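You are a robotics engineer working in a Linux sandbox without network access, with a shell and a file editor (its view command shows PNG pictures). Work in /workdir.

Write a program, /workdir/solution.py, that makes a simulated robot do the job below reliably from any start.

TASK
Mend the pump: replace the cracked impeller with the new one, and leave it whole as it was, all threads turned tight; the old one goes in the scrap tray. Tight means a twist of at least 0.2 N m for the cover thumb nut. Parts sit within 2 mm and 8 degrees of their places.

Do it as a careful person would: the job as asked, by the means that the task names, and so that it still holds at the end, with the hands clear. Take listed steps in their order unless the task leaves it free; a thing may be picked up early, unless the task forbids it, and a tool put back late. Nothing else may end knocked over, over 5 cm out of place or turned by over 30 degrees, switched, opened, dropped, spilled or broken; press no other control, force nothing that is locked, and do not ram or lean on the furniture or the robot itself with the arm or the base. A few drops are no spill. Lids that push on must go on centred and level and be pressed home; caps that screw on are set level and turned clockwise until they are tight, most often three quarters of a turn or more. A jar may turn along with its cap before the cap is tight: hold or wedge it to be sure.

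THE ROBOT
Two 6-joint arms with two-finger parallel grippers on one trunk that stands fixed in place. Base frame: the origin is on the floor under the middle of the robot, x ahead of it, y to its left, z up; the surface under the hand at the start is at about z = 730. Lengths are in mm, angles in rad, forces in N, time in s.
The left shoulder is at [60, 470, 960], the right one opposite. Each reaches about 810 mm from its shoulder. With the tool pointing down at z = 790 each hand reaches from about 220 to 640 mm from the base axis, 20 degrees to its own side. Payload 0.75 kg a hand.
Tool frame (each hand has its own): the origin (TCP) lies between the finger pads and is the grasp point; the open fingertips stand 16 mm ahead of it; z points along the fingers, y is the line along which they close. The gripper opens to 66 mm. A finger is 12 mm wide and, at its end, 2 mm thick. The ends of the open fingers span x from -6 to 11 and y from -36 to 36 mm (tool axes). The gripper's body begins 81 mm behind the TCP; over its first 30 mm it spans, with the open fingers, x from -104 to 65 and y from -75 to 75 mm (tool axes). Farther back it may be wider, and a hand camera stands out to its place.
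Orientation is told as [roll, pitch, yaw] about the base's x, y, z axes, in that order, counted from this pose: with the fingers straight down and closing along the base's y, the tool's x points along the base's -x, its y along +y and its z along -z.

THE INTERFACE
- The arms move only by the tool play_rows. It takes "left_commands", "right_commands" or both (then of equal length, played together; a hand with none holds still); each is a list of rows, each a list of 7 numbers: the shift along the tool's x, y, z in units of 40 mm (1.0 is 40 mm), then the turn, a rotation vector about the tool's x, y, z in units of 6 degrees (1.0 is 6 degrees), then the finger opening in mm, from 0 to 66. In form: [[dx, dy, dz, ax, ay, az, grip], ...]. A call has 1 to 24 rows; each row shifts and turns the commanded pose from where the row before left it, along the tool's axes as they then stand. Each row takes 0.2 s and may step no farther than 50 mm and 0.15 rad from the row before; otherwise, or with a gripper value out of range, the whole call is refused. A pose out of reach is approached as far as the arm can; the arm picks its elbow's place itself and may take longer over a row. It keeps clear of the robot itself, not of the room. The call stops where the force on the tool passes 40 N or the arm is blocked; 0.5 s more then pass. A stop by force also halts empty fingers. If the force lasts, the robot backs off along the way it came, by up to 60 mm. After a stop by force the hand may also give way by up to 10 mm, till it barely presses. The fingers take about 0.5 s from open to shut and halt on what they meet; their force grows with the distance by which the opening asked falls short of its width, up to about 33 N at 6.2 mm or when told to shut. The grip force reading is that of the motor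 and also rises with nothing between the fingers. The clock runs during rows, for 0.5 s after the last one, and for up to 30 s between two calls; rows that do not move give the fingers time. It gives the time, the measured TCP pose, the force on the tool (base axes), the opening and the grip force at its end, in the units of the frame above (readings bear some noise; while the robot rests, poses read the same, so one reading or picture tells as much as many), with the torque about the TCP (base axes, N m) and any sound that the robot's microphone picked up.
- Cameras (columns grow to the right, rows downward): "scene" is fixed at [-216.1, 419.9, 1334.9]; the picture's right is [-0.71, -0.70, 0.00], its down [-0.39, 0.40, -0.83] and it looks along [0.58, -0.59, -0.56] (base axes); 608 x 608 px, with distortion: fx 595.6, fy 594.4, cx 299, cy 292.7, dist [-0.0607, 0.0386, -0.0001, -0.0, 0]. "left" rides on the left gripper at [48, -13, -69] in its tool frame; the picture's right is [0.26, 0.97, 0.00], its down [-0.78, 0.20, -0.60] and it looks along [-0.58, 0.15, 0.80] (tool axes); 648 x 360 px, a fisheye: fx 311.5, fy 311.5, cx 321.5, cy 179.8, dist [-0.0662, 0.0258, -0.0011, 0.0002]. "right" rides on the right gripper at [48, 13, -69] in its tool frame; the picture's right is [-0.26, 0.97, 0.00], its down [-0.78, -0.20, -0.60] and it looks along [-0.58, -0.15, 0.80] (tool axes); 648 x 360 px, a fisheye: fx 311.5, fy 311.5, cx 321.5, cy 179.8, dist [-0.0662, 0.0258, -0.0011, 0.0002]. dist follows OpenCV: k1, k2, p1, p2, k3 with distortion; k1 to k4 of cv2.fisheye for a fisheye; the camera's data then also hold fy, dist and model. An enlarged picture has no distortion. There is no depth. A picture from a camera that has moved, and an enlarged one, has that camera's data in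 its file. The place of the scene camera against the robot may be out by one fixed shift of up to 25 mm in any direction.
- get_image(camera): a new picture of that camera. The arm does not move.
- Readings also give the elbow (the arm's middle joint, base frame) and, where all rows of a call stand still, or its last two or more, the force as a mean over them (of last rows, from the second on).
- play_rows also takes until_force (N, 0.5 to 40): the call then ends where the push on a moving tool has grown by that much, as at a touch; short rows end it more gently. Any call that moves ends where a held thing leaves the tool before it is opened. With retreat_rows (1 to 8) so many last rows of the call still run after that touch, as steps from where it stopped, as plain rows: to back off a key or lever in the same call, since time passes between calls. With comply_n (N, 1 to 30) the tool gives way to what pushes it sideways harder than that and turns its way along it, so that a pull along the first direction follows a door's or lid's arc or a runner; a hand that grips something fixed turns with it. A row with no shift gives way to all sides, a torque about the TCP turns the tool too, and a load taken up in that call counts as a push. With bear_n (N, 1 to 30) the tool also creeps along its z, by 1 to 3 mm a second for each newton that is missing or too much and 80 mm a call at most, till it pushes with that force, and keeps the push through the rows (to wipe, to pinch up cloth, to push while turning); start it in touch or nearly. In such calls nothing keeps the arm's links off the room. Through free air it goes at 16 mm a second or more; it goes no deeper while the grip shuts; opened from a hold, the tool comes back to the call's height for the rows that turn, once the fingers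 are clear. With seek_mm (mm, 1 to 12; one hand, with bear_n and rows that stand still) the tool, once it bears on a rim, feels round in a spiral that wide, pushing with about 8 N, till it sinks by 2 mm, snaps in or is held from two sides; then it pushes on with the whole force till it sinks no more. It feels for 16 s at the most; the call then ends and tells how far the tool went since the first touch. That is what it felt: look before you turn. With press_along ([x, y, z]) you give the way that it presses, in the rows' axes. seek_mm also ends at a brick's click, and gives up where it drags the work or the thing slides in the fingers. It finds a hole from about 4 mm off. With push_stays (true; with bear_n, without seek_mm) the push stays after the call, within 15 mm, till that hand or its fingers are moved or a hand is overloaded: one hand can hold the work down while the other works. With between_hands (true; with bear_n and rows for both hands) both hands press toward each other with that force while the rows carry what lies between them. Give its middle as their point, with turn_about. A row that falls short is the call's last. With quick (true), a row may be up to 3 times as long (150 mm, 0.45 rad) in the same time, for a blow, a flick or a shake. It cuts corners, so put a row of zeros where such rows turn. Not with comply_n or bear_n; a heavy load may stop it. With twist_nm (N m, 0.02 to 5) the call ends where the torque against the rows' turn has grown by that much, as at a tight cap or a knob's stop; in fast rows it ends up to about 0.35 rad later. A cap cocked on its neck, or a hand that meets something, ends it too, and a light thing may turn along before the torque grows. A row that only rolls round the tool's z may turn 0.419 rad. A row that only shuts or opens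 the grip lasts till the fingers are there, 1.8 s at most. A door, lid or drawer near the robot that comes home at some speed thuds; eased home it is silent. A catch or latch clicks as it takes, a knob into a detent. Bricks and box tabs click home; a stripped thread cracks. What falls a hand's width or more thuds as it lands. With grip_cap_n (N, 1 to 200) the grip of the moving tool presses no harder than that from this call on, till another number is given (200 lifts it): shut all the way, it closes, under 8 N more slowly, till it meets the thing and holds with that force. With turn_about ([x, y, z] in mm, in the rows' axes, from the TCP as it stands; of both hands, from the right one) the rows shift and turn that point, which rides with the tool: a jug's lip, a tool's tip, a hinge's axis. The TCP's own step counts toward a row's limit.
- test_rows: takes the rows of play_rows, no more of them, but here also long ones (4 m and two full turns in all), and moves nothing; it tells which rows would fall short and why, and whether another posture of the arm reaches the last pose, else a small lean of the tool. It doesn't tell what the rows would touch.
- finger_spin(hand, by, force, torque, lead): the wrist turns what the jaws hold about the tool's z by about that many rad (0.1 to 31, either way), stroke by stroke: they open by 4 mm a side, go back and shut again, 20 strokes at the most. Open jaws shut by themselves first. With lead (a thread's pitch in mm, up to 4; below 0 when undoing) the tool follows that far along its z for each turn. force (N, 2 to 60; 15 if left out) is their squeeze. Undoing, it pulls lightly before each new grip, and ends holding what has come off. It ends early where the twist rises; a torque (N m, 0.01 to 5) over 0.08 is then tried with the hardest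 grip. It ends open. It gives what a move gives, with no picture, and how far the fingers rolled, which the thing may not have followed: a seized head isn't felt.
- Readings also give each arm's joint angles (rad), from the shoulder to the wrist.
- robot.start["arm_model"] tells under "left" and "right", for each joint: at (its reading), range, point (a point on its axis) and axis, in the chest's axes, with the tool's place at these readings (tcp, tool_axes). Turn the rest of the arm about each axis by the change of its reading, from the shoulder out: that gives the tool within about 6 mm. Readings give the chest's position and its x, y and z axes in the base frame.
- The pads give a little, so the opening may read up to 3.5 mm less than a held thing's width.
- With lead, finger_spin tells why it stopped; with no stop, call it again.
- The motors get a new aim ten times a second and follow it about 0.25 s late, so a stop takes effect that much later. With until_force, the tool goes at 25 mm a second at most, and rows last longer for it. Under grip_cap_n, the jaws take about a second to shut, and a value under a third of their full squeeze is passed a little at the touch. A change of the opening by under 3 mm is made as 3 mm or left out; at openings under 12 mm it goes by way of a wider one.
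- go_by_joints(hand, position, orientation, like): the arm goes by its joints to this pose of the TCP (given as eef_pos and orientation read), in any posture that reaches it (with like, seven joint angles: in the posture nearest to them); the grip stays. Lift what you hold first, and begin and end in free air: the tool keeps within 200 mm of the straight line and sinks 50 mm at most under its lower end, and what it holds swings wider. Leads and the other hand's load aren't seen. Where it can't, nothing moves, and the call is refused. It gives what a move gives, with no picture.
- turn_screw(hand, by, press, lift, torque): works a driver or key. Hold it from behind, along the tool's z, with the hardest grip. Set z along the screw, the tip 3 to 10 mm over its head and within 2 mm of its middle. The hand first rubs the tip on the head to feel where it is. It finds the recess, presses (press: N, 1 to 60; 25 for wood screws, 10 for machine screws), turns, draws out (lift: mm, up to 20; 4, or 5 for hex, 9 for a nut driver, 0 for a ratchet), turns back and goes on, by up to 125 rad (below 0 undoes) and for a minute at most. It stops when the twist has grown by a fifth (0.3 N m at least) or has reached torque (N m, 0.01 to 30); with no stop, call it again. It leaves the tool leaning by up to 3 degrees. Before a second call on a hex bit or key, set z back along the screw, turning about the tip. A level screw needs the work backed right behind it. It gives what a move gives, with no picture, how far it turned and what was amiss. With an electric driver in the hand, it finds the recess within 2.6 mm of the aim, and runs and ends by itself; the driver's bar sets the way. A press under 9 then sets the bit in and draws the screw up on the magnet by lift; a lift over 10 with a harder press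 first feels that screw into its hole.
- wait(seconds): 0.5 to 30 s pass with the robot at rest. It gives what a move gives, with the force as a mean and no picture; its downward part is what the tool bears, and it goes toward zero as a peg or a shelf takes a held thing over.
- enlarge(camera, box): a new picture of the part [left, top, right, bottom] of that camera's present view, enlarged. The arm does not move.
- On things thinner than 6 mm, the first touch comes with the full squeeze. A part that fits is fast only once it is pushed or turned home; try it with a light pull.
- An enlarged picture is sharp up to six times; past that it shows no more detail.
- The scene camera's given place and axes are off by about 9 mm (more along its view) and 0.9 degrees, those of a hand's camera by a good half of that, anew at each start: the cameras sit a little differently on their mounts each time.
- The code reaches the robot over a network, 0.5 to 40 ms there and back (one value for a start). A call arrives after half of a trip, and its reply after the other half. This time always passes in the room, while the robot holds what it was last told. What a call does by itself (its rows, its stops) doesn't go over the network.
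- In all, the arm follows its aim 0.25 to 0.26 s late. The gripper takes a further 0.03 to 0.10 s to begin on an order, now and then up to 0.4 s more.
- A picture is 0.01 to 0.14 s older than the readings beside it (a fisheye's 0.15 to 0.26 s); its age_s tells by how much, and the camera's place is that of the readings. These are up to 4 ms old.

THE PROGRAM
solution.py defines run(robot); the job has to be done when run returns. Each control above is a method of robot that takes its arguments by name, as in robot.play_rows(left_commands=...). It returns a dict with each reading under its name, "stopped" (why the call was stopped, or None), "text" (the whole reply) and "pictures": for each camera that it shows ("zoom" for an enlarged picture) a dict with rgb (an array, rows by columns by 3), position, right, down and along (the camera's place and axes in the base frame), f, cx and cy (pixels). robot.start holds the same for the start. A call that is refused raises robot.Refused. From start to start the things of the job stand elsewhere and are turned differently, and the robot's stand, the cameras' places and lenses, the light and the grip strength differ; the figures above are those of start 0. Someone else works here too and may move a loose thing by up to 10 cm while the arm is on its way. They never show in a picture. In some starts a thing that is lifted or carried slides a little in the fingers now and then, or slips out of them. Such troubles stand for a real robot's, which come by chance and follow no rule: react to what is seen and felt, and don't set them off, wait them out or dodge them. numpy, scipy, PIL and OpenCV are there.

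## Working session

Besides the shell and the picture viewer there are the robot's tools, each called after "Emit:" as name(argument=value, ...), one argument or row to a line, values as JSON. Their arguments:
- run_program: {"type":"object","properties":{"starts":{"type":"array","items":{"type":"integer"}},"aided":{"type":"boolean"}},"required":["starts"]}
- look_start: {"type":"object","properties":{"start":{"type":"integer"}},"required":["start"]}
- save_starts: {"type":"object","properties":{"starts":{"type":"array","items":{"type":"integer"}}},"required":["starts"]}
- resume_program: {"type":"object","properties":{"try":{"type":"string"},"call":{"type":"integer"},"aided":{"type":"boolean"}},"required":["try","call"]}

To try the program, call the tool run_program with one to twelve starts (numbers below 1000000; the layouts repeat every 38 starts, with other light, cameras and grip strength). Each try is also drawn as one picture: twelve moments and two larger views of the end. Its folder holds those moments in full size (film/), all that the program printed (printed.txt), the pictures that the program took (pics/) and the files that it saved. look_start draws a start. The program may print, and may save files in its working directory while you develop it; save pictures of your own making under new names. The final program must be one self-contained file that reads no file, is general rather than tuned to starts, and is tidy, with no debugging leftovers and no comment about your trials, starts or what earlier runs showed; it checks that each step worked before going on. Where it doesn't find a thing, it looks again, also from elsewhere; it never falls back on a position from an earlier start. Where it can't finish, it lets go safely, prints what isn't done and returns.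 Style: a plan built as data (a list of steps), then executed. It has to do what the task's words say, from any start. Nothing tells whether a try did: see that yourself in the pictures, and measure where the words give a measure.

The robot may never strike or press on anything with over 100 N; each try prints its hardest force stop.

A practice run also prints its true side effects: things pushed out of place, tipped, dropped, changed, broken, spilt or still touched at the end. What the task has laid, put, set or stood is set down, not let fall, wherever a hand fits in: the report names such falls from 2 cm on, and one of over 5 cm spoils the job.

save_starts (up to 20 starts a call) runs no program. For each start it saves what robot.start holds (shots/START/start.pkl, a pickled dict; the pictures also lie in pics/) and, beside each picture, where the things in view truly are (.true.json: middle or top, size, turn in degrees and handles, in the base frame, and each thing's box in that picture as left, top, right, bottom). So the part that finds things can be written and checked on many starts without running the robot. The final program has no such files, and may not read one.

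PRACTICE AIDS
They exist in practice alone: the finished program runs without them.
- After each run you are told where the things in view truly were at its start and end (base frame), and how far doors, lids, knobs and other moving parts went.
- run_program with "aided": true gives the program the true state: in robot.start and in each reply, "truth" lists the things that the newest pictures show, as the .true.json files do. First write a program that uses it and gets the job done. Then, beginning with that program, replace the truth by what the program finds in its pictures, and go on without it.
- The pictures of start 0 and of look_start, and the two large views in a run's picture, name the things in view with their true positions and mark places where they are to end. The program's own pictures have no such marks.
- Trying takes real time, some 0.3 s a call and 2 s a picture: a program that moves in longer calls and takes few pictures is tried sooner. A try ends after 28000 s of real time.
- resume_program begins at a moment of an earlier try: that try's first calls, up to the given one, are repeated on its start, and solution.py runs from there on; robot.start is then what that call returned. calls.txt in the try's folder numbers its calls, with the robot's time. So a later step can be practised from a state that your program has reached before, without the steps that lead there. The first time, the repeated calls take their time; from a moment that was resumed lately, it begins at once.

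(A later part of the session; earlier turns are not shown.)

```bash
cd /workdir && cat src/d_models.py src/h_plan.py
```

```text
# ---------------------------------------------------------------- the parts

BENCH = 730.0
STUD_Y = 54.0
SHAFT_Z = 52.0
FLANGE_Z = 80.0
TRAY_FLOOR = 4.0
LOZENGE = hull(circle(38, sides=64), circle(11, (0, STUD_Y)), circle(11, (0, -STUD_Y)))
PAD_MIDDLE = (3.0, 0, 11)       # where the fingers hold a thing, in the tool frame
ON_AXIS = (0.4, 0, 11)          # where they hold one that is to be spun
YAWS = np.radians(np.arange(0, 360, 15))
LEANS = (0.0, 0.12, 0.24, 0.36, -0.12, -0.24)
STEEP_LEANS = (0.0, 0.3, 0.55, 0.66)


def spot(colour, radius, height, at=(0, 0), **options):
    """A flat disc, such as a hole seen from above."""
    return Solid(colour, circle(radius, at, 48 if radius > 10 else 16), height - 0.01, height, **options)


def make_pump():
    bore = (30, SHAFT_Z - 0.5)
    solids = [Solid(BLUE, oblong(55.7, 71, 2.5), 0, 3.3),
              Solid(BLUE, circle(24), 3, 45, sure=0),
              Solid(BRASS, circle(37.9, sides=48), 45, 72, sure=0.5, bore=bore),
              Solid(BRASS, LOZENGE, 70.4, FLANGE_Z, bore=bore),
              spot(SHADE, 34.8, FLANGE_Z + 0.02, bore=bore), spot(BRASS, 33.3, FLANGE_Z + 0.04, bore=bore)]
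    for side in (-1, 1):
        port = frame((0, 0, 60.5), turn([0, side * np.pi / 2, 0]))
        solids += [Solid(BRASS, circle(9.1, sides=16), 30, 65.3, pose=port, sure=0.3),
                   Solid(STEEL, circle(3, (0, side * STUD_Y), 12), FLANGE_Z, 95, sure=0.5, step=0.7),
                   Solid(STEEL, circle(8.5, (side * 41.4, 56.5), 20), 3, 7.7),
                   Solid(STEEL, circle(8.5, (side * 41.4, -56.5), 20), 3, 7.7)]
    return solids


def make_cover():
    return [Solid(BRASS, LOZENGE, 0, 5), Solid(BRASS, circle(15), 5, 20.5),
            *[spot(MIRROR, 3.7, 5.02, (0, side * STUD_Y), step=0.7) for side in (-1, 1)]]


def make_nut():
    return [Solid(MIRROR, circle(13), 4.7, 14, step=1), Solid(STEEL, circle(8.6, sides=24), 0, 4.7, sure=0.5, step=1),
            *[spot(SHADE, 3.2, height, sure=0.5, step=0.5) for height in (-0.02, 14.02)]]


def make_impeller(colour):
    solids = [Solid(colour, circle(11.5), 0, 27.5), Solid(BRASS, circle(9), 27.5, 42.7, sure=0.6, step=1),
              Solid(BRASS, circle(9), 42.7, 44, circle(7.6), step=1)]
    blade = np.array([[10, -2.7], [26, -1.6], [26, 1.6], [10, 2.7]])
    for k in range(6):
        pose = upright((0, 0, 0), (k + 0.5) * np.pi / 3)
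        solids += [Solid(colour, outline, 0, 27.5, pose=pose) for outline in (blade, circle(2.5, (26.5, 0), 10))]
    return solids


def make_tray():
    return [Solid(RED, oblong(57.5, 47.5, 6), 0, 22, oblong(60, 50, 6), bore=(46, TRAY_FLOOR))]


def make_fingers(opening):
    fingers = []
    for side in (-1, 1):
        def section(back, front, inner, outer):
            low, high = np.sort(side * (opening / 2 + np.array([inner, outer])))
            return np.array([[back, low], [front, low], [front, high], [back, high]])

        knuckle = section(-11.9, 15, 2.8, 14.6)
        tip = Solid(DARK, knuckle, -15, 16, section(-1.25, 8.75, 0, 1.5), step=0.7)
        tip.samples[tip.samples[:, 2] < -10, 12] = 0
        fingers += [tip, Solid(DARK, section(-20, 22, 4, 32), -50, -15, knuckle, sure=0, step=50),
                    Solid(DARK, section(-22, 26, 8, 44), -81, -50, section(-20, 22, 4, 32), sure=0, step=50)]
    return fingers


@dataclass(eq=False)
class Seat:
    place: tuple            # of the part's foot, in the pump's frame
    entry: float            # how far above that the part first meets its guide
    rest: float             # how far above that it comes to rest, before any screwing
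    period: float           # the turn after which the part fits the same


@dataclass(eq=False)
class Attitude:
    tilt: float             # of a thing that lies in this way
    waist: float            # how far up its axis the fingers then take it
    marks: list             # rings that give it away: colour, height, inner and outer radius, least and most share


@dataclass(eq=False)
class Box:
    half_x: float
    half_y: float
    radius: float           # of its upright edges
    height: float
    at: tuple = (0, 0, 0)


@dataclass(eq=False)
class Thing:
    name: str
    solids: list
    bulk: list              # boxes that it fills
    attitudes: list         # upright first
    period: float           # the turn after which it looks the same, or 0 if it is round
    width: float = 0.0      # of what the fingers take it by
    grip_force: float = 200.0
    soft: bool = False
    seat: Seat = None       # where it belongs in the pump
    seated: bool = False
    handled: bool = False
    lost: bool = True       # whether pose is only where to begin looking
    pose: np.ndarray = None
    undone: float = 0.0     # how far a nut is turned back from tight
    misses: tuple = ()      # places where it seemed to be, but a closer look didn't show it

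    def __str__(self):
        return self.name

    @property
    def points(self):
        points = np.vstack([solid.samples[:, :3] for solid in self.solids])
        return points[::len(points) // 60]

    @property
    def attitude(self):
        return min(self.attitudes, key=lambda attitude: abs(attitude.tilt - tilt_of(self.pose)))

    @property
    def fallen(self):
        return self.attitude.tilt > 0

    def lying(self, attitude, extra=0.0):
        """Its pose when it touches a level in an attitude, or tilted further, with its waist over the origin."""
        pose = tipped(attitude.tilt + extra) @ frame(-UP * attitude.waist)
        return raised(pose, -min(carry(pose, solid.samples[:, :3])[:, 2].min() for solid in self.solids))

    def settled(self, level):
        """The pose into which it falls from its present one."""
        attitude = self.attitude
        yaw = np.arctan2(self.pose[1, 2], self.pose[0, 2]) if 0 < attitude.tilt < np.pi else yaw_of(self.pose)
        return upright((*carry(self.pose, UP * attitude.waist)[:2], level), yaw) @ self.lying(attitude)

    def hold(self, yaw, lean, attitude, pad=PAD_MIDDLE):
        """Its pose in the frame of a tool that takes it; a leaning tool is raised by the dip of its fingertips."""
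        tool = pointing_down(UP * (0 if attitude.tilt else 7 * np.sin(abs(lean))), yaw, lean)
        return frame(pad) @ inv(tool) @ tipped(attitude.tilt) @ frame(-UP * attitude.waist)

    def holds(self, attitude):
        """The ways of taking it. A fallen thing is taken from the side of its top, to be turned upright."""
        if not attitude.tilt:
            return np.array([self.hold(yaw, lean, attitude) for lean in LEANS for yaw in YAWS])
        yaws = YAWS[::2] if attitude.tilt == np.pi else [0.0]
        return np.array([self.hold(yaw + back * np.pi, lean if back else -lean, attitude)
                         for lean in STEEP_LEANS for yaw in yaws for back in (0, 1)])


def impeller(name, colour, grip_force):
    attitudes = [Attitude(0, 35, [(BRASS, 44, 0, 6, 0.6, 1), (colour, 20, 13, 28, 0.35, 1),
                                  (colour, 14, 42, 50, 0, 0.25), (BRASS, 44, 20, 36, 0, 0.15)]),
                 Attitude(np.pi / 2, 37, [(BRASS, 30, 0, 6, 0.6, 1), (colour, 30, 12, 36, 0.15, 1),
                                          (BRASS, 30, 20, 36, 0, 0.15)]),
                 Attitude(2.39, 39, [(colour, 25, 16, 40, 0.2, 1), (colour, 25, 64, 72, 0, 0.1)])]
    return Thing(name, make_impeller(colour), [Box(29, 29, 29, 28), Box(9, 9, 9, 44)], attitudes, np.pi / 3, 18,
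                 grip_force=grip_force, soft=True, seat=Seat((0, 0, SHAFT_Z), 28, 0, np.pi / 3))


def thumb_nut(name, side):
    ring = [(SHADE, 14, 0, 2, 0.6, 1), (SHADE, 14, 6, 10, 0, 0.15), (STEEL, 14, 6, 10, 0.4, 1)]
    knurl = [(BUSY, 20, 0, 8, 0.7, 1), (STEEL, 20, 0, 6, 0.6, 1)]
    attitudes = [Attitude(0, 6.8, ring), Attitude(np.pi / 2, 9.35, knurl), Attitude(np.pi, 5.3, ring)]
    return Thing(name, make_nut(), [Box(13, 13, 13, 14)], attitudes, 0, 26,
                 seat=Seat((0, side * STUD_Y, FLANGE_Z + 5), 11, 6, np.pi / 6))


def pump_cover():
    marks = [(BRASS, 5, 0, 34, 0.85, 1), (BRASS, 5, 72, 84, 0, 0.1)]
    bulk = [Box(38, 38, 38, 5), Box(22, 65, 22, 5), Box(15, 15, 15, 21)]
    return Thing("cover", make_cover(), bulk, [Attitude(0, 12.3, marks)], np.pi, 30,
                 seat=Seat((0, 0, FLANGE_Z), 16, 0, 2 * np.pi))


def pump_body():
    marks = [(BRASS, 83, 0, 34, 0.85, 1), (BLUE, 3, 0, 60, 0.15, 1), (BRASS, 70, 80, 96, 0, 0.05)]
    bulk = [Box(56, 71, 3, 3.3), Box(66, 10, 1, 70), Box(38, 38, 38, FLANGE_Z), Box(22, 67, 22, FLANGE_Z),
            *[Box(3, 3, 3, 95, (0, y, 0)) for y in (-STUD_Y, STUD_Y)],
            *[Box(8.5, 8.5, 8.5, 8, (x, y, 0)) for x in (-41.4, 41.4) for y in (-56.5, 56.5)]]
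    return Thing("pump", make_pump(), bulk, [Attitude(0, FLANGE_Z, marks)], np.pi)


def scrap_tray():
    marks = [(RED, 10, 0, 42, 0.7, 1), (RED, 12, 88, 100, 0, 0.05)]
    bulk = [Box(60, 50, 6, TRAY_FLOOR), *[Box(2, 50, 1, 22, (x, 0, 0)) for x in (-58, 58)],
            *[Box(60, 2, 1, 22, (0, y, 0)) for y in (-48, 48)]]
    return Thing("scrap tray", make_tray(), bulk, [Attitude(0, 0, marks)], np.pi)


def on_pump(pose):
    return pose[2, 3] > BENCH + 45


def gap(points, pose, bulk):
    """The least distance from points (along their last axis but one) to the boxes of a bulk."""
    points, gaps = carry(inv(pose), points), []
    for box in bulk:
        x, y, z = np.moveaxis(points - box.at, -1, 0)
        dx, dy = np.abs(x) - box.half_x + box.radius, np.abs(y) - box.half_y + box.radius
        aside = np.hypot(np.maximum(dx, 0), np.maximum(dy, 0)) + np.minimum(np.maximum(dx, dy), 0) - box.radius
        gaps.append(np.maximum(aside, z - box.height).min(-1))
    return np.min(gaps, 0)


def fingertips(opening):
    return np.array([(x, side * opening / 2, 16) for x in (-1, 9) for side in (-1, 1)])


def hand_points(opening):
    """Points that outline a hand in its tool frame, all but the very ends of the fingers."""
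    z = np.linspace(12, -81, 11)
    back, front, out = (np.interp(-z, [-16, 15, 45, 81], values)
                        for values in ([-1, -12, -20, -30], [9, 15, 22, 30], [1.5, 15, 33, 44]))
    half = [np.c_[x, opening / 2 + out * share, z] for x in (back, front) for share in (1, 0.3)]
    half.append([(30, 75, -81), (-30, 75, -81), (45, 30, -56), (72, 30, -60), (72, 0, -60), (-65, 25, -95),
                 (-104, 25, -95), (-60, 25, -150), (55, 25, -110), (50, 25, -150)])
    return np.vstack([*half, np.vstack(half) * (1, -1, 1)])
# ---------------------------------------------------------------- the plan

TRIES = 10
REPEATS = 3                 # how often a step may meet the very same trouble


def make_plan(job):
    """The steps: what each is to bring about, the method that does it, and its arguments."""
    plan = [("find the pump, the new impeller and the scrap tray", job.survey)]
    plan += [(f"unscrew the {nut} and lay it aside", job.take_off, nut) for nut in job.nuts]
    plan += [("lay the cover aside", job.lay_aside, job.cover),
             ("put the cracked impeller in the scrap tray", job.scrap, job.old),
             ("fit the new impeller", job.fit, job.new),
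             ("fit the cover", job.fit, job.cover)]
    plan += [(f"screw the {nut} on tight", job.screw_on, nut) for nut in job.nuts]
    return plan + [("move the hands clear", job.clear_hands)]


def attempt(job, aim, method, *arguments):
    """Do a step, again and again if it meets trouble; tell whether it was done."""
    troubles = []
    while len(troubles) < TRIES and all(troubles.count(trouble) <= REPEATS for trouble in troubles):
        try:
            if troubles:
                job.recover()
            method(*arguments)
            return True
        except (Trouble, job.robot.Refused, np.linalg.LinAlgError) as trouble:
            troubles.append(str(trouble))
            print(f"Trying to {aim}: {trouble}.")
            say('TROUBLE', aim, trouble)  #D
    return False


def run(robot):
    robot = dev_robot(robot)  #D
    job = Job(robot)
    plan = make_plan(job)
    plan = dev_plan(job, plan)  #D
    while plan and attempt(job, *plan[0]):
        dev_done(job, plan)  #D
        plan.pop(0)
    if plan:
        attempt(job, "let go safely", job.give_up)
        print("Not done: " + "; ".join(step[0] for step in plan) + ".")
    else:
        print("The pump is mended.")
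```

```bash
cd /workdir && cat src/f_scene.py
```

```text
# ---------------------------------------------------------------- what is where

TRAVEL_Z = 846.0
PLATFORM = upright((-320, 0, BENCH)), [Box(500, 900, 1, 105)]
LEAFLET = [Box(100, 400, 1, 250, (300, 0, 0))]     # kept free behind the pump, in its frame
WORK_PLACE = np.array([400.0, 20.0, BENCH])
WORK_AREA = np.array([(195, -380), (650, 420)])
NEAR_PUMP = np.array([(-320, -320), (150, 280)])    # where a dropped part is looked for
PERCH = spread((5, 5, 8), (10, 10, 0))    # the play of a thing that doesn't lie flat


class Scene:
    """The things of the job, where they are thought to be, and the ways of finding that out."""

    def __init__(self, robot):
        self.robot = robot
        self.arms = [Arm(robot, "left"), Arm(robot, "right")]
        self.pump, self.cover, self.tray = pump_body(), pump_cover(), scrap_tray()
        self.old, self.new = impeller("cracked impeller", DARK, 200), impeller("new impeller", BLUE, 4)
        self.nuts = [thumb_nut("left thumb nut", 1), thumb_nut("right thumb nut", -1)]
        self.things = [self.pump, self.cover, self.tray, self.old, self.new, *self.nuts]
        for thing in self.things:
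            thing.pose = upright(WORK_PLACE)
        for part in [self.old, self.cover, *self.nuts]:
            part.seated, part.pose = True, self.seat_of(part)

    def seat_of(self, part, yaw=0.0):
        return self.pump.pose @ upright(part.seat.place, yaw)

    def holder(self, thing):
        return next((arm for arm in self.arms if arm.held is thing), None)

    def standing(self):
        """The things that are known to stand somewhere."""
        return [thing for thing in self.things if not (thing.lost or self.holder(thing))]

    def members(self, thing):
        """A thing and the parts that sit in it."""
        return [thing] + [part for part in self.things if part.seated and thing is self.pump]

    def solids(self, thing):
        solids = list(thing.solids)
        for part in self.members(thing)[1:]:
            if not (self.cover.seated and part in (self.old, self.new)):
                solids += placed(part.solids, inv(thing.pose) @ part.pose)
        return solids

    def put_at(self, thing, pose):
        change = pose @ inv(thing.pose)
        for member in self.members(thing):
            member.pose, member.lost = change @ member.pose, False

    def seat(self, part, pose):
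        """Note that a part sits in the pump. A nut stands 1 mm higher for each turn that it lacks."""
        local = inv(self.seat_of(part)) @ pose
        part.seated, part.lost = True, False
        part.pose = self.seat_of(part, yaw_of(local) if part.period < np.pi else np.pi * (local[0, 0] < 0))
        self.wind(part, np.clip(local[2, 3], 0, part.seat.rest) * 2 * np.pi)

    def wind(self, part, undone):
        part.undone = undone
        part.pose = upright(self.seat_of(part)[:3, 3] + UP * np.clip(undone / (2 * np.pi), 0, part.seat.rest),
                            yaw_of(part.pose))

    def in_seat(self, part, pose):
        x, y, z = (inv(self.seat_of(part)) @ pose)[:3, 3]
        return np.hypot(x, y) < 3.5 and -2.5 < z < part.seat.rest + 2.5 and tilt_of(pose) < 0.1

    def lose(self, thing, why):
        """Give up a thing's place, so that it is looked for anew."""
        thing.handled |= thing.seated
        thing.lost, thing.seated, thing.misses = True, False, (*thing.misses, thing.pose[:3, 3])
        raise Trouble(f"the {thing} {why}")

    def backdrop(self, arm, thing):
        """What else the arm's camera has before it."""
        rest = [other for other in self.standing() if other not in self.members(thing)]
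        load = [arm.load()] if arm.held not in (None, thing) else []
        return [arm.fingers(), *load, *[(other.solids, inv(arm.camera) @ other.pose) for other in rest]]

    # ---- moving about

    def aloft(self, arm, tool):
        """The pose, raised till the hand and its load pass over everything."""
        points = hand_points(arm.grip)
        if arm.held:
            points = np.vstack([points, carry(arm.hold, arm.held.points)])
        return arm.eased(raised(tool, max(TRAVEL_Z - carry(tool, points)[:, 2].min(), 0)))

    def rise(self, arm):
        goal = self.aloft(arm, arm.pose)
        if goal[2, 3] > arm.pose[2, 3] + 3:
            arm.step(goal, stride=20)

    def rest(self, arm):
        goal = pointing_down((280, np.sign(arm.shoulder[1]) * 380, 1050), 0)
        if np.linalg.norm(goal[:3, 3] - arm.pose[:3, 3]) > 60:
            self.rise(arm)
            arm.step(goal)

    def travel(self, arm, goal):
        """Go over everything to a pose, with the other arm out of the way."""
        self.rest(self.arms[arm is self.arms[0]])
        if np.linalg.norm(arm.miss(goal, (0, 0, 0)) * (1, 1, 0, 60, 60, 60)) > 10:
            self.rise(arm)
            above = self.aloft(arm, goal)
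            if above[2, 3] > goal[2, 3] + 3:
                arm.step(above)
        arm.step(goal, stride=20 if goal[2, 3] < arm.pose[2, 3] - 3 and arm.pose[2, 3] < 920 else 40)

    def view(self, arm, point, height, swing=0.0):
        """Bring the camera so high over a point, looking at it past the open fingers or beside the load."""
        yaw = arm.azimuth(point) + swing
        if arm.held:
            tools = [pointing_down(point, yaw) @ frame((0.3 * height - 48, side * 0.55 * height, 69 - height))
                     for side in (-1, 1)]
        else:
            arm.grip, tools = 66.0, [pointing_down(point, yaw) @ frame((0.3 * height - 48, 0, 69 - height))]
        self.travel(arm, self.aloft(arm, min(tools, key=arm.stretch)))

    # ---- seeing

    def look(self, arm):
        """Take a picture; check by it how the load is held and, if the pump shows, where the arm is."""
        picture = arm.look()
        if arm.held:
            self.check_hold(arm, picture)
        if not self.pump.lost:
            fit = arm.sight(picture, self.solids(self.pump), self.pump.pose, self.backdrop(arm, self.pump))
            picture.has_pump = fit.sure
            report(self, arm, picture, fit, 'pump', picture.has_pump)  #D
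            if picture.has_pump:
                arm.learn(fit)
        return picture

    def check_hold(self, arm, picture):
        """Find how the held thing sits between the fingers; it may have slid and tipped."""
        thing = arm.held
        if arm.empty:
            raise Trouble(f"the {thing} has slipped out of the fingers")
        (solids, guess), about = arm.load(), inv(arm.hold) @ frame(PAD_MIDDLE)
        others = self.backdrop(arm, thing)
        fit = Fit(picture, solids, guess, spread((2, 0.4, 2), (1, 3, 3)), others, about, (12, 8, 5, 3, 2))
        if fit.support < 0.72:
            starts = [slid(picture, solids, guess @ about @ nudge([0, 0, z, 0, tilt, 0]) @ inv(about), others, 10)
                      for z in (-8, -4, 0, 4, 8, 12) for tilt in (-0.3, -0.1, 0.1, 0.3)]
            for _, start in sorted(starts, key=lambda start: start[0])[-4:]:
                other = Fit(picture, solids, guess, spread((4, 0.6, 8), (4, 12, 8)), others, about, start=start)
                if other.support > fit.support + 0.06:
                    fit = other
        report_hold(self, arm, picture, fit)  #D
        if fit.good:
            arm.hold = arm.mount @ fit.pose

    def guesses(self, arm, picture, thing, area):
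        """Groups of poses that a thing may have. What has been handled may have fallen over, or onto the pump."""
        depth = depth_of(picture, self.backdrop(arm, thing))

        def turns(place, period):
            yaws = wrap(np.arange(0, period + 0.01, 0.26), period or 1)
            return [upright(place, yaw_of(thing.pose) + yaw) for yaw in yaws]

        grounds = [(BENCH, area, 4)]
        if thing.handled:
            near = np.clip(area, *(self.pump.pose[:2, 3] + NEAR_PUMP))
            top = BENCH + FLANGE_Z + 5 * self.cover.seated
            grounds = [(BENCH, near, 4), (top, around(self.pump.pose[:, 3], 66), 2)]
            for height in np.linspace(0, thing.seat.entry, 3):
                yield turns(self.seat_of(thing)[:3, 3] + UP * height, thing.period)
        for attitude in thing.attitudes if thing.handled else thing.attitudes[:1]:
            period = 2 * np.pi if 0 < attitude.tilt < np.pi else thing.period
            for level, area, count in grounds:
                marks = [mark for mark in attitude.marks if level == BENCH or mark[4] > 0]
                for place in islice(likely_places(picture, arm.camera, depth, marks, area, level), count):
                    if level == BENCH or gap(place[None] - UP * 10, self.pump.pose, self.pump.bulk) < 0:
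                        yield turns(place, period) @ thing.lying(attitude)

    def match(self, arm, picture, thing, pose, play, start=None):
        """Fit a loose thing as lying flat, or as perched on something if that fits clearly better."""
        solids, others = self.solids(thing), self.backdrop(arm, thing)
        fit = arm.sight(picture, solids, pose, others, play, start)
        if not thing.handled or (fit.support > 0.75 and not on_pump(pose)):
            return fit
        start = inv(arm.camera) @ pose if start is None else start
        fits = [arm.sight(picture, solids, raised(pose, lift), others, np.hypot(play, PERCH),
                          frame(-lift * unit(start[:3, 3])) @ start) for lift in (0, 18)]
        least = fit.support + (0 if on_pump(pose) else 0.1)
        fits = [other for other in fits if other.good and other.support > least and not self.sunk(thing, other.place)]
        return max(fits, key=lambda other: other.merit, default=fit)

    def sunk(self, thing, pose):
        """Whether a thing in this pose would be inside the bench, its seat or another thing."""
        ground = self.seat_of(thing)[2, 3] if on_pump(pose) else BENCH
        return carry(pose, thing.points)[:, 2].min() < ground - 2.5

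    def sightings(self, arm, picture, thing, area=WORK_AREA, leads=()):
        """The fits of a thing in an area, or near poses that it has seemed to have; the best first."""
        solids, others, fits = self.solids(thing), self.backdrop(arm, thing), []
        twins = [other.pose for other in self.standing() if {other, thing} == set(self.nuts)]
        for poses in (*leads, *self.guesses(arm, picture, thing, area)):
            starts = [slid(picture, solids, inv(arm.camera) @ pose, others, 12) for pose in poses]
            best = np.argmax([score for score, _ in starts])
            fit = self.match(arm, picture, thing, poses[best], spread((15, 15, 0.3), (0.2, 0.2, 15)), starts[best][1])
            report(self, arm, picture, fit, f'spot {thing} {poses[best][:3, 3].round()}', fit.sure)  #D
            if fit.good and colours_agree(picture, solids, fit.pose, others):
                fits += [fit] if all(np.hypot(*(fit.place - twin)[:2, 3]) > 20 for twin in twins) else []
        return sorted(fits, key=lambda fit: -fit.merit * (1 if tilt_of(fit.place) < 0.6 else 0.8))

    def accept(self, arm, thing, fit):
        self.put_at(thing, arm.learn(fit))
        if thing.handled and self.in_seat(thing, thing.pose):
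            self.seat(thing, thing.pose)

    def spot(self, arm, picture, thing, area=WORK_AREA, least=0.0, leads=()):
        """Note where a thing is if the picture shows that for sure."""
        fits = [fit for fit in self.sightings(arm, picture, thing, area, leads) if fit.sure and fit.support > least]
        if fits:
            self.accept(arm, thing, fits[0])
        return bool(fits)

    def resight(self, arm, thing):
        """Take a new look at a thing that is expected under the hand."""
        picture = self.look(arm)
        if thing.seated:
            if not picture.has_pump:
                self.lose(thing, "doesn't show in the pump")
            return
        fit = self.match(arm, picture, thing, thing.pose, spread((3, 3, 0.3), (0.2, 0.2, 5)))
        report(self, arm, picture, fit, f'resight {thing}', fit.sure)  #D
        if fit.support < 0.7 or not fit.sure:
            nearby = around(thing.pose[:, 3], 150)
            others = [other for other in self.sightings(arm, picture, thing, nearby) if other.sure]
            if others and (others[0].support > fit.support + 0.1 or not fit.good):
                fit = others[0]
        if not (fit.good or (thing.handled and fit.support > 0.35 and fit.seen > 100)):
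            self.lose(thing, "is not where it was")
        self.accept(arm, thing, fit)

    def has_left(self, arm, picture, thing):
        """Whether what little shows of a thing says that it isn't in its place any more."""
        play = spread((2, 2, 0.3), (0.2, 0.2, 2))
        fit = arm.sight(picture, thing.solids, thing.pose, self.backdrop(arm, thing), play)
        report(self, arm, picture, fit, f'still {thing}', fit.support > 0.45)  #D
        return fit.seen > 20 and fit.support < 0.45

    def nearest(self, point, free=False):
        busy = [arm for arm in self.arms if arm.held and not free]
        return min(busy or self.arms, key=lambda arm: np.linalg.norm(point - arm.shoulder))

    def find(self, thing):
        """Look for a lost thing where it was last, round about that, and then over the whole bench."""
        if not thing.lost:
            return
        last = np.r_[thing.pose[:2, 3], BENCH]
        views = [(last, 250, swing) for swing in (0, 1.4, -1.4)] if np.any(last != WORK_PLACE) else []
        wide = [WORK_PLACE + (x, y, 0) for x in (-110, 70) for y in (140, -140)]
        wide.sort(key=lambda point: np.linalg.norm(point - last))
        views += [(point, height, swing) for height, swing in ((350, 0.5), (240, -1.2)) for point in wide]
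        for point, height, swing in views:
            arm, picture = self.inspect(point, height, swing)
            for fit in self.sightings(arm, picture, thing)[:3]:
                place = fit.place[:3, 3]
                if sum(np.linalg.norm(place - miss) < 20 for miss in thing.misses) < 2:
                    closer = self.inspect(carry(fit.place, UP * thing.attitudes[0].waist), 170, swing / 2)
                    if self.spot(*closer, thing, around(place, 50), 0.68 * thing.handled, [[fit.place]]):
                        return
                    thing.misses += (place,)
        thing.misses = ()
        raise Trouble(f"the {thing} can't be found")

    def inspect(self, point, height, swing=0.0, arm=None):
        """A picture of a point from so high over it, but short of the leaflet, with the arm that took it."""
        arm, point = arm or self.nearest(point), np.minimum(point, (self.pump.pose[0, 3] + 70, np.inf, np.inf))
        self.view(arm, point, height, swing * np.sign(arm.shoulder[1]))
        return arm, self.look(arm)

    def calibrate(self, arm):
        """Learn an arm's errors from views of the pump."""
        sightings = 0
        for height, swing in ((170, 0.0), (140, 1.0), (150, -1.0), (220, 0.5)):
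            _, picture = self.inspect(carry(self.pump.pose, UP * FLANGE_Z), height, swing, arm)
            for thing in (self.new, self.tray):
                if thing.lost:
                    self.spot(arm, picture, thing, least=0.75)
            sightings += picture.has_pump
            if sightings == 2:
                return
        raise Trouble("the pump can't be made out")

    def survey(self):
        for arm in self.arms:
            picture = Picture(self.robot.start["pictures"][arm.name])
            if not arm.find_mount(picture):
                self.rest(arm)
                picture = arm.look()
                if not arm.find_mount(picture):
                    raise Trouble(f"the {arm.name} camera can't make out its fingers")
            if self.pump.lost:
                self.spot(arm, picture, self.pump)
        self.find(self.pump)
        self.pump.lost = True
        arm, picture = self.inspect(carry(self.pump.pose, UP * FLANGE_Z), 190)
        if not self.spot(arm, picture, self.pump, around(self.pump.pose[:, 3], 100)):
            raise Trouble("the pump can't be made out")
        yaw = wrap(yaw_of(self.pump.pose), np.pi)
        self.put_at(self.pump, upright((*self.pump.pose[:2, 3], BENCH), yaw if abs(yaw) > 0.2 else 0.0))
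        for arm in sorted(self.arms, key=lambda other: other is not arm):
            self.calibrate(arm)
        self.find(self.new)
        self.find(self.tray)
```

```bash
cd /workdir && cat src/e_arm.py; cat x7.py
```

```text
# ---------------------------------------------------------------- the arms

MOVING_JOINTS = [0, 1, 3, 4, 5, 6]
SHOULDER = 1
LAGS = np.array([[-4, -35, -5, -3, -4, -3], [4, 10, 11, 3, 3, 3]]) / 1000   # by joint, turning either way
STRAIGHT, FULL_STRETCH = 605.5, 594.0   # from shoulder to wrist
FULL_ROLL = 2.8
NEGLIGIBLE = np.array([0.6, 1.5, 1.5, 1.5, 1.5, 3]) / 1000


class Trouble(Exception):
    """A step didn't work."""


class Moved(Trouble):
    """A thing has turned up in another place."""


class Arm:
    """One arm: its kinematics, what its camera has shown of their errors, and its moves."""

    def __init__(self, robot, name):
        self.robot, self.name = robot, name
        model, chest = robot.start["arm_model"][name], np.array(robot.start["chest position"])
        self.rest = np.array(model["at"])[MOVING_JOINTS]
        self.pivots = np.array(model["point"])[MOVING_JOINTS] + chest
        self.axes = unit(np.array(model["axis"])[MOVING_JOINTS])
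        self.tool = frame(model["tcp"] + chest, Rotation.from_matrix(np.transpose(model["tool_axes"])).as_matrix())
        self.lags, self.grip, self.held, self.hold = LAGS.copy(), 66.0, None, None
        self.note(robot.start)
        self.command = self.seen_from = self.reading
        self.mount = inv(self.reading) @ Picture(robot.start["pictures"][name]).pose
        self.errors = np.zeros(18)
        self.doubt = np.diag(np.r_[np.radians([0.4, 0.7, 0.7, 2, 2, 3]), spread(7, 0.4), spread(0.5, 0.3)] ** 2)

    def note(self, reply):
        self.reply = reply
        axes = Rotation.from_euler("xyz", reply[self.name + "_orientation"]).as_matrix() @ FINGERS_DOWN
        self.reading = frame(reply[self.name + "_eef_pos"], axes)
        self.joints = self.solve(self.reading, np.array(reply[self.name + "_joint angles"])[MOVING_JOINTS])
        self.opening = reply[self.name + "_opening"]
        self.push = reply[self.name + "_ft_force"][2]
        self.twist = reply[self.name + "_moment"][2]
        self.pinch = reply[self.name + "_finger_force"]
        return reply

    def forward(self, joints):
        """The tool's pose at these joint angles, and its Jacobian."""
        pose, axes, pivots = np.eye(4), [], []
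        for axis, pivot, turned in zip(self.axes, self.pivots, turn(self.axes * (joints - self.rest)[:, None])):
            axes.append(pose[:3, :3] @ axis)
            pivots.append(carry(pose, pivot))
            pose = pose @ frame(pivot - turned @ pivot, turned)
        pose = pose @ self.tool
        return pose, np.c_[np.cross(axes, pose[:3, 3] - pivots), axes].T

    def solve(self, goal, joints):
        for _ in range(40):
            pose, jacobian = self.forward(joints)
            step = np.linalg.solve(jacobian, np.r_[goal[:3, 3] - pose[:3, 3], turn_of(goal @ inv(pose))])
            joints = joints + step * min(1, 0.3 / (np.abs(step).max() + 1e-12))
            joints[2] = max(joints[2], 0.2)
            if np.abs(step).max() < 1e-6:
                break
        return joints

    def true_pose(self, joints, errors=None):
        """Where the tool really is: errors are joint offsets, a shift of the base, and a local rest."""
        errors = self.errors if errors is None else errors
        return nudge(errors[6:12]) @ self.forward(joints + errors[:6])[0] @ nudge(errors[12:])

    def true_joints(self, goal, near=None):
        if near is None:
            hand = np.sign(self.axes[0, 2])
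            near = np.array([hand * self.azimuth(wrist_of(goal)), 0.5, 1.2, 0, 1.4, -hand * self.wrist(goal)[1]])
        offsets = self.errors[:6]
        return self.solve(inv(self.base) @ goal @ inv(nudge(self.errors[12:])), near + offsets) - offsets

    @property
    def base(self):
        return nudge(self.errors[6:12])

    @property
    def pose(self):
        return self.true_pose(self.joints)

    @property
    def camera(self):
        return self.pose @ self.mount

    @property
    def lag(self):
        """How far each joint's command lies beyond the joint."""
        return self.solve(self.command, self.joints) - self.joints

    @property
    def shoulder(self):
        return carry(self.base, self.pivots[SHOULDER])

    def azimuth(self, place):
        away = place - self.shoulder
        return np.arctan2(away[..., 1], away[..., 0])

    def stretch(self, tool):
        """How far the wrist has to be from the shoulder."""
        return np.linalg.norm(wrist_of(tool) - self.shoulder, axis=-1)

    def wrist(self, tool):
        """How far the wrist has to bend, and to roll the hand from looking straight away from the shoulder."""
        away, stretch = wrist_of(tool) - self.shoulder, self.stretch(tool)
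        slope = (np.arcsin(away[..., 2] / stretch) - np.arccos(np.minimum(stretch / STRAIGHT, 1)))[..., None]
        forearm = np.cos(slope) * unit(away * (1, 1, 0)) + np.sin(slope) * UP
        x, y, z = np.moveaxis(np.sum(forearm[..., None] * tool[..., :3, :3], -2), -1, 0)
        return np.arccos(np.clip(z, -1, 1)), np.arctan2(-y, -x)

    def reaches(self, tool):
        bend, roll = self.wrist(tool)
        return (self.stretch(tool) < FULL_STRETCH - 2) & (abs(roll) < FULL_ROLL + 0.01) & (abs(bend - 1.2) < 0.85)

    def eased(self, tool):
        """The pose, drawn in toward the shoulder as far as the arm needs."""
        away = wrist_of(tool) - self.shoulder
        excess = np.hypot(*away[:2]) - np.sqrt((FULL_STRETCH - 4) ** 2 - away[2] ** 2)
        return frame(-max(excess, 0) * unit(away * (1, 1, 0))) @ tool

    # ---- seeing

    def look(self):
        """A picture, once the arm has come to rest. The local part of its errors fades with travel."""
        self.note(self.robot.wait(seconds=0.5))
        gone = six_of(inv(self.seen_from) @ self.reading)
        kept = np.exp(-(np.linalg.norm(gone[:3]) + 100 * np.linalg.norm(gone[3:]) + 10) / 150)
        fade = np.r_[np.ones(12), np.full(6, kept)]
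        self.seen_from, self.errors = self.reading, self.errors * fade
        fresh = np.r_[np.zeros(12), spread(0.7, 0.25) ** 2] * (1 - fade ** 2)
        self.doubt = self.doubt * np.outer(fade, fade) + np.diag(fresh)
        return Picture(self.robot.get_image(camera=self.name)["pictures"][self.name])

    def fingers(self):
        """The fingers as a body in the camera's frame."""
        return make_fingers(self.opening), inv(self.mount)

    def load(self):
        """The held thing as a body in the camera's frame; a soft one is squashed along the closing line."""
        share = min((self.opening + 0.5 + self.pinch / 28) / self.held.width, 1) if self.held.soft else 1
        squash = inv(self.hold) @ np.diag([1, share, 1, 1]) @ self.hold
        return placed(self.held.solids, squash), inv(self.mount) @ self.hold

    def find_mount(self, picture):
        """Place the camera on the hand by the fingers in its picture."""
        solids, guess = self.fingers()
        shifts = [(x, y, z) for x, y in ((0, 0), (-5, -5), (-5, 5), (5, -5), (5, 5)) for z in (-14, 0, 14)]
        fits = [Fit(picture, solids, guess, spread(6, 0.4), (), inv(guess), (30, 20, 10, 5, 3, 2), frame(shift) @ guess)
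                for shift in shifts]
        fit = max(fits, key=lambda fit: fit.support)
        say('mount', self.name, fit.support, inv(fit.pose)[:3, 3])  #D
        if fit.support > 0.68:
            self.mount = inv(fit.pose)
        return fit.support > 0.68

    def sight(self, picture, solids, pose, others, play=np.zeros(6), start=None):
        """Fit a body that has this much play (base axes) about a pose; also give the errors that would follow."""
        guess, axes = inv(self.camera) @ pose, np.kron(np.eye(2), pose[:3, :3])
        slopes = np.stack([six_of(inv(self.true_pose(self.joints, self.errors + step) @ self.mount @ guess) @ pose)
                           for step in np.eye(18) * 1e-4], 1) / 1e-4
        doubt = slopes @ self.doubt @ slopes.T + axes.T @ np.diag(play ** 2) @ axes
        fits = [Fit(picture, solids, guess, doubt, others)] if start is None else []
        if not fits or (fits[0].support < 0.75 and np.trace(doubt[:3, :3]) > 4 ** 2):
            start = slid(picture, solids, guess, others, 50)[1] if fits else start
            fits.append(Fit(picture, solids, guess, doubt, others, start=start, reaches=(14, 10, 8, 5, 3, 2)))
        fit = max(fits, key=lambda fit: fit.merit)
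        gain = self.doubt @ slopes.T @ np.linalg.inv(doubt)
        fit.errors = self.errors + gain @ six_of(inv(guess) @ fit.pose)
        fit.error_doubt = self.doubt - gain @ (doubt - fit.doubt) @ gain.T
        fit.place = self.true_pose(self.joints, fit.errors) @ self.mount @ fit.pose
        return fit

    def learn(self, fit):
        """Correct the arm's errors by a sighting, and tell where the body is."""
        self.errors, self.doubt = fit.errors, fit.error_doubt
        return fit.place

    # ---- moving

    def play(self, poses, grips=None, **options):
        """Command these poses, a row each."""
        grips = grips or [self.grip] * len(poses)
        for k in range(0, len(poses), 24):
            path = [self.command, *poses[k:k + 24]]
            rows = [[*np.round(six_of(inv(a) @ b) / spread(40, 6), 6).tolist(), float(grip)]
                    for a, b, grip in zip(path, path[1:], grips[k:])]
            reply = self.note(self.robot.play_rows(**{self.name + "_commands": rows}, **options))
            self.command, self.grip = path[-1], rows[-1][6]
            if reply["stopped"] or "out of reach" in reply["text"]:
                say('STOP', reply["stopped"] or reply["text"][-420:-150])  #D
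                self.command = self.reading
                raise Trouble(reply["stopped"] or "a pose is out of reach")

    def line(self, start, end, stride=40):
        """Poses on a straight way between two sets of joint angles."""
        a, b = self.forward(start)[0], self.forward(end)[0]
        count = int(max(np.linalg.norm(b[:3, 3] - a[:3, 3]) / stride, np.linalg.norm(turn_of(inv(a) @ b)) / 0.14)) + 1
        while True:
            poses = [frame(a[:3, 3] + (b[:3, 3] - a[:3, 3]) * k, self.forward(start + (end - start) * k)[0][:3, :3])
                     for k in np.linspace(0, 1, count + 1)]
            if all(np.linalg.norm(turn_of(inv(p) @ q)) < 0.145 for p, q in zip(poses, poses[1:])):
                return poses[1:]
            count += 1

    def shift(self, change, stride=40, eager=1.0, free=True):
        """Change the joints by so much along a straight line, first taking up their friction.

        With eager under 1, only that share of it is taken up, and a joint that is already taut stays so.
        """
        before, lag, ways = self.joints, self.lag, (change > 0).astype(int)
        short = self.lags[ways, range(6)] - lag
        taut = before + lag + eager * short * (short * change > 0 if eager < 1 else change != 0)
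        poses = self.line(before + lag, taut) + self.line(taut, taut + change, stride)
        self.play(poses + poses[-1:])
        if free:
            surprise = (self.lag - self.lags[ways, range(6)]) * ((self.joints - before) * np.sign(change) > 0.004)
            self.lags += 0.45 * np.clip(surprise, -0.02, 0.02)
            self.lags[ways, range(6)] += 0.2 * np.clip(surprise, -0.02, 0.02)
            self.lags = np.clip(self.lags, LAGS - 0.06, LAGS + 0.06)

    def step(self, goal, stride=40, free=True):
        """Go straight to a pose; slowly, with a load that has slid toward the fingertips."""
        if self.stretch(goal) > FULL_STRETCH + 7:
            raise Trouble("a pose is out of reach")
        change = self.true_joints(goal) - self.joints
        change[np.abs(change) < NEGLIGIBLE] = 0
        self.shift(change, min(stride, 12) if self.loose else stride, free=free)

    def miss(self, goal, point):
        """How far a point of the tool, and the tool's turn, are from the goal's."""
        return np.r_[carry(goal, point) - carry(self.pose, point), turn_of(goal @ inv(self.pose))]

    def settle(self, goal, within, point=(0, 0, 12), short=0.0):
        """Trim the pose, by the joints that follow best, till it is within these bounds of the goal.

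        With short, it stays so far above the goal, on the arc along which the shoulder alone would sink it.
        """
        for count in range(7):
            miss, jacobian = self.miss(goal, point), self.forward(self.joints)[1]
            jacobian[:3] += np.cross(jacobian[3:].T, self.pose[:3, :3] @ point).T
            if short:
                arc = jacobian[:, SHOULDER] / jacobian[2, SHOULDER] * (1, 1, 0, 1, 1, 1)
                miss = miss - arc * miss[2] + np.r_[UP * short, 0, 0, 0]
                jacobian = jacobian - np.outer(arc, jacobian[2])
            if np.all(np.abs(miss) < within) or count == 6 or self.push > 18:
                say('   settled', count, miss[:3], np.degrees(miss[3:]))  #D
                return
            for joints in ([0, 2, 3, 4, 5], [0, 1, 2, 3, 4, 5]):
                change, part = np.zeros(6), jacobian[:, joints] / within[:, None]
                change[joints] = np.linalg.solve(part.T @ part + 200 * np.eye(len(joints)), part.T @ (miss / within))
                if np.all(np.abs(miss - jacobian @ change) < 0.6 * within):
                    break
            self.shift(np.where(np.abs(change) < NEGLIGIBLE / 2, 0, 0.8 * change), eager=0.6)

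    def sink(self, depth):
        """Lower the command by the shoulder alone; friction keeps the other joints as they were trimmed."""
        change = -depth / self.forward(self.joints)[1][2, SHOULDER] * np.eye(6)[SHOULDER]
        self.shift(change, stride=2, eager=0.9, free=False)

    def squeeze(self, opening, **options):
        """Take the tension out of the joints, then move the fingers."""
        poses = self.line(self.joints + self.lag, self.joints + self.lags.mean(0))
        self.play(poses + poses[-1:], [self.grip] * len(poses) + [opening], **options)

    @property
    def empty(self):
        return self.opening < 4

    @property
    def loose(self):
        return bool(self.held) and carry(self.hold, UP * self.held.attitude.waist)[2] > PAD_MIDDLE[2] + 5

    def spin(self, angle):
        """Turn a hand that points down about its own axis."""
        count = int(abs(angle) / 0.41) + 1
        self.play([self.command @ upright((0, 0, 0), -angle * (k + 1) / count) for k in range(count)])

    def swing(self, angle, point):
        """Turn a leaning hand's closing line about a point of the tool, with the shoulder and elbow at rest."""
        start, joints, lag, poses = self.pose, self.joints, self.lag, []
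        light = np.eye(6)[[0, 3, 4, 5]]

        def fault(change, way):
            pose = self.true_pose(joints + change @ light)
            return np.r_[carry(pose - start, point)[:2], 100 * (pose[:3, 1] - way)]

        for share in np.linspace(0, 1, int(abs(angle) / 0.11) + 2)[1:]:
            change = least_squares(fault, np.zeros(4), args=[turn(UP * angle * share) @ start[:3, 1]]).x @ light
            joints, lag = joints + change, np.where(light.sum(0), np.clip(lag + 3 * change, *self.lags), lag)
            poses.append(self.forward(joints + lag)[0])
        self.play(poses)

def drop(job, thing, pose):
    job.find(thing)
    if not job.holder(thing):
        job.fetch(thing, np.array([upright(pose[:3, 3], yaw) for yaw in YAWS]))
    arm = job.holder(thing)
    _, _, target = job.choose(thing, np.array([upright(pose[:3, 3], yaw) for yaw in YAWS]), 0.0)
    tool = target @ inv(arm.hold)
    for k in (0.8, -0.8, 0.7, -0.7, 0.6, -0.6):
        t2 = tool @ frame(arm.hold[:3, 3]) @ tipped(k) @ frame(-arm.hold[:3, 3])
        if arm.reaches(t2) and carry(t2, hand_points(40))[:, 0].min() > 195: target = t2 @ arm.hold; break
    job.travel(arm, target @ inv(arm.hold))
    arm.squeeze(thing.width + 14, grip_cap_n=200)
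    arm.note(job.robot.wait(seconds=1.0))
    arm.step(arm.eased(raised(arm.pose, 30)))
    thing.pose, arm.held, thing.lost, thing.handled = target, None, True, True
    job.recover()
    say('DROPPED', thing, pose_text(target))
def experiment(job):
    global TRIES
    TRIES = 2
    P = job.pump.pose[:3, 3]
    cases = [(job.new, P + (-65, -200, 45), 0.68, -1.6), (job.new, P + (-60, -190, 70), 0.68, -0.7), (job.old, P + (70, 230, 50), 0.68, 1.2)]
    for thing, place, tilt, way in cases:
        drop(job, thing, upright(place, way) @ tipped(tilt))
        job.robot.get_image(camera='scene')
        say('LIES', truth_of(thing))
        ok = attempt(job, 'lay aside', job.lay_aside if thing is job.new else job.scrap, thing)
        say('RESULT', ok, truth_of(thing))
        if not ok: break
```

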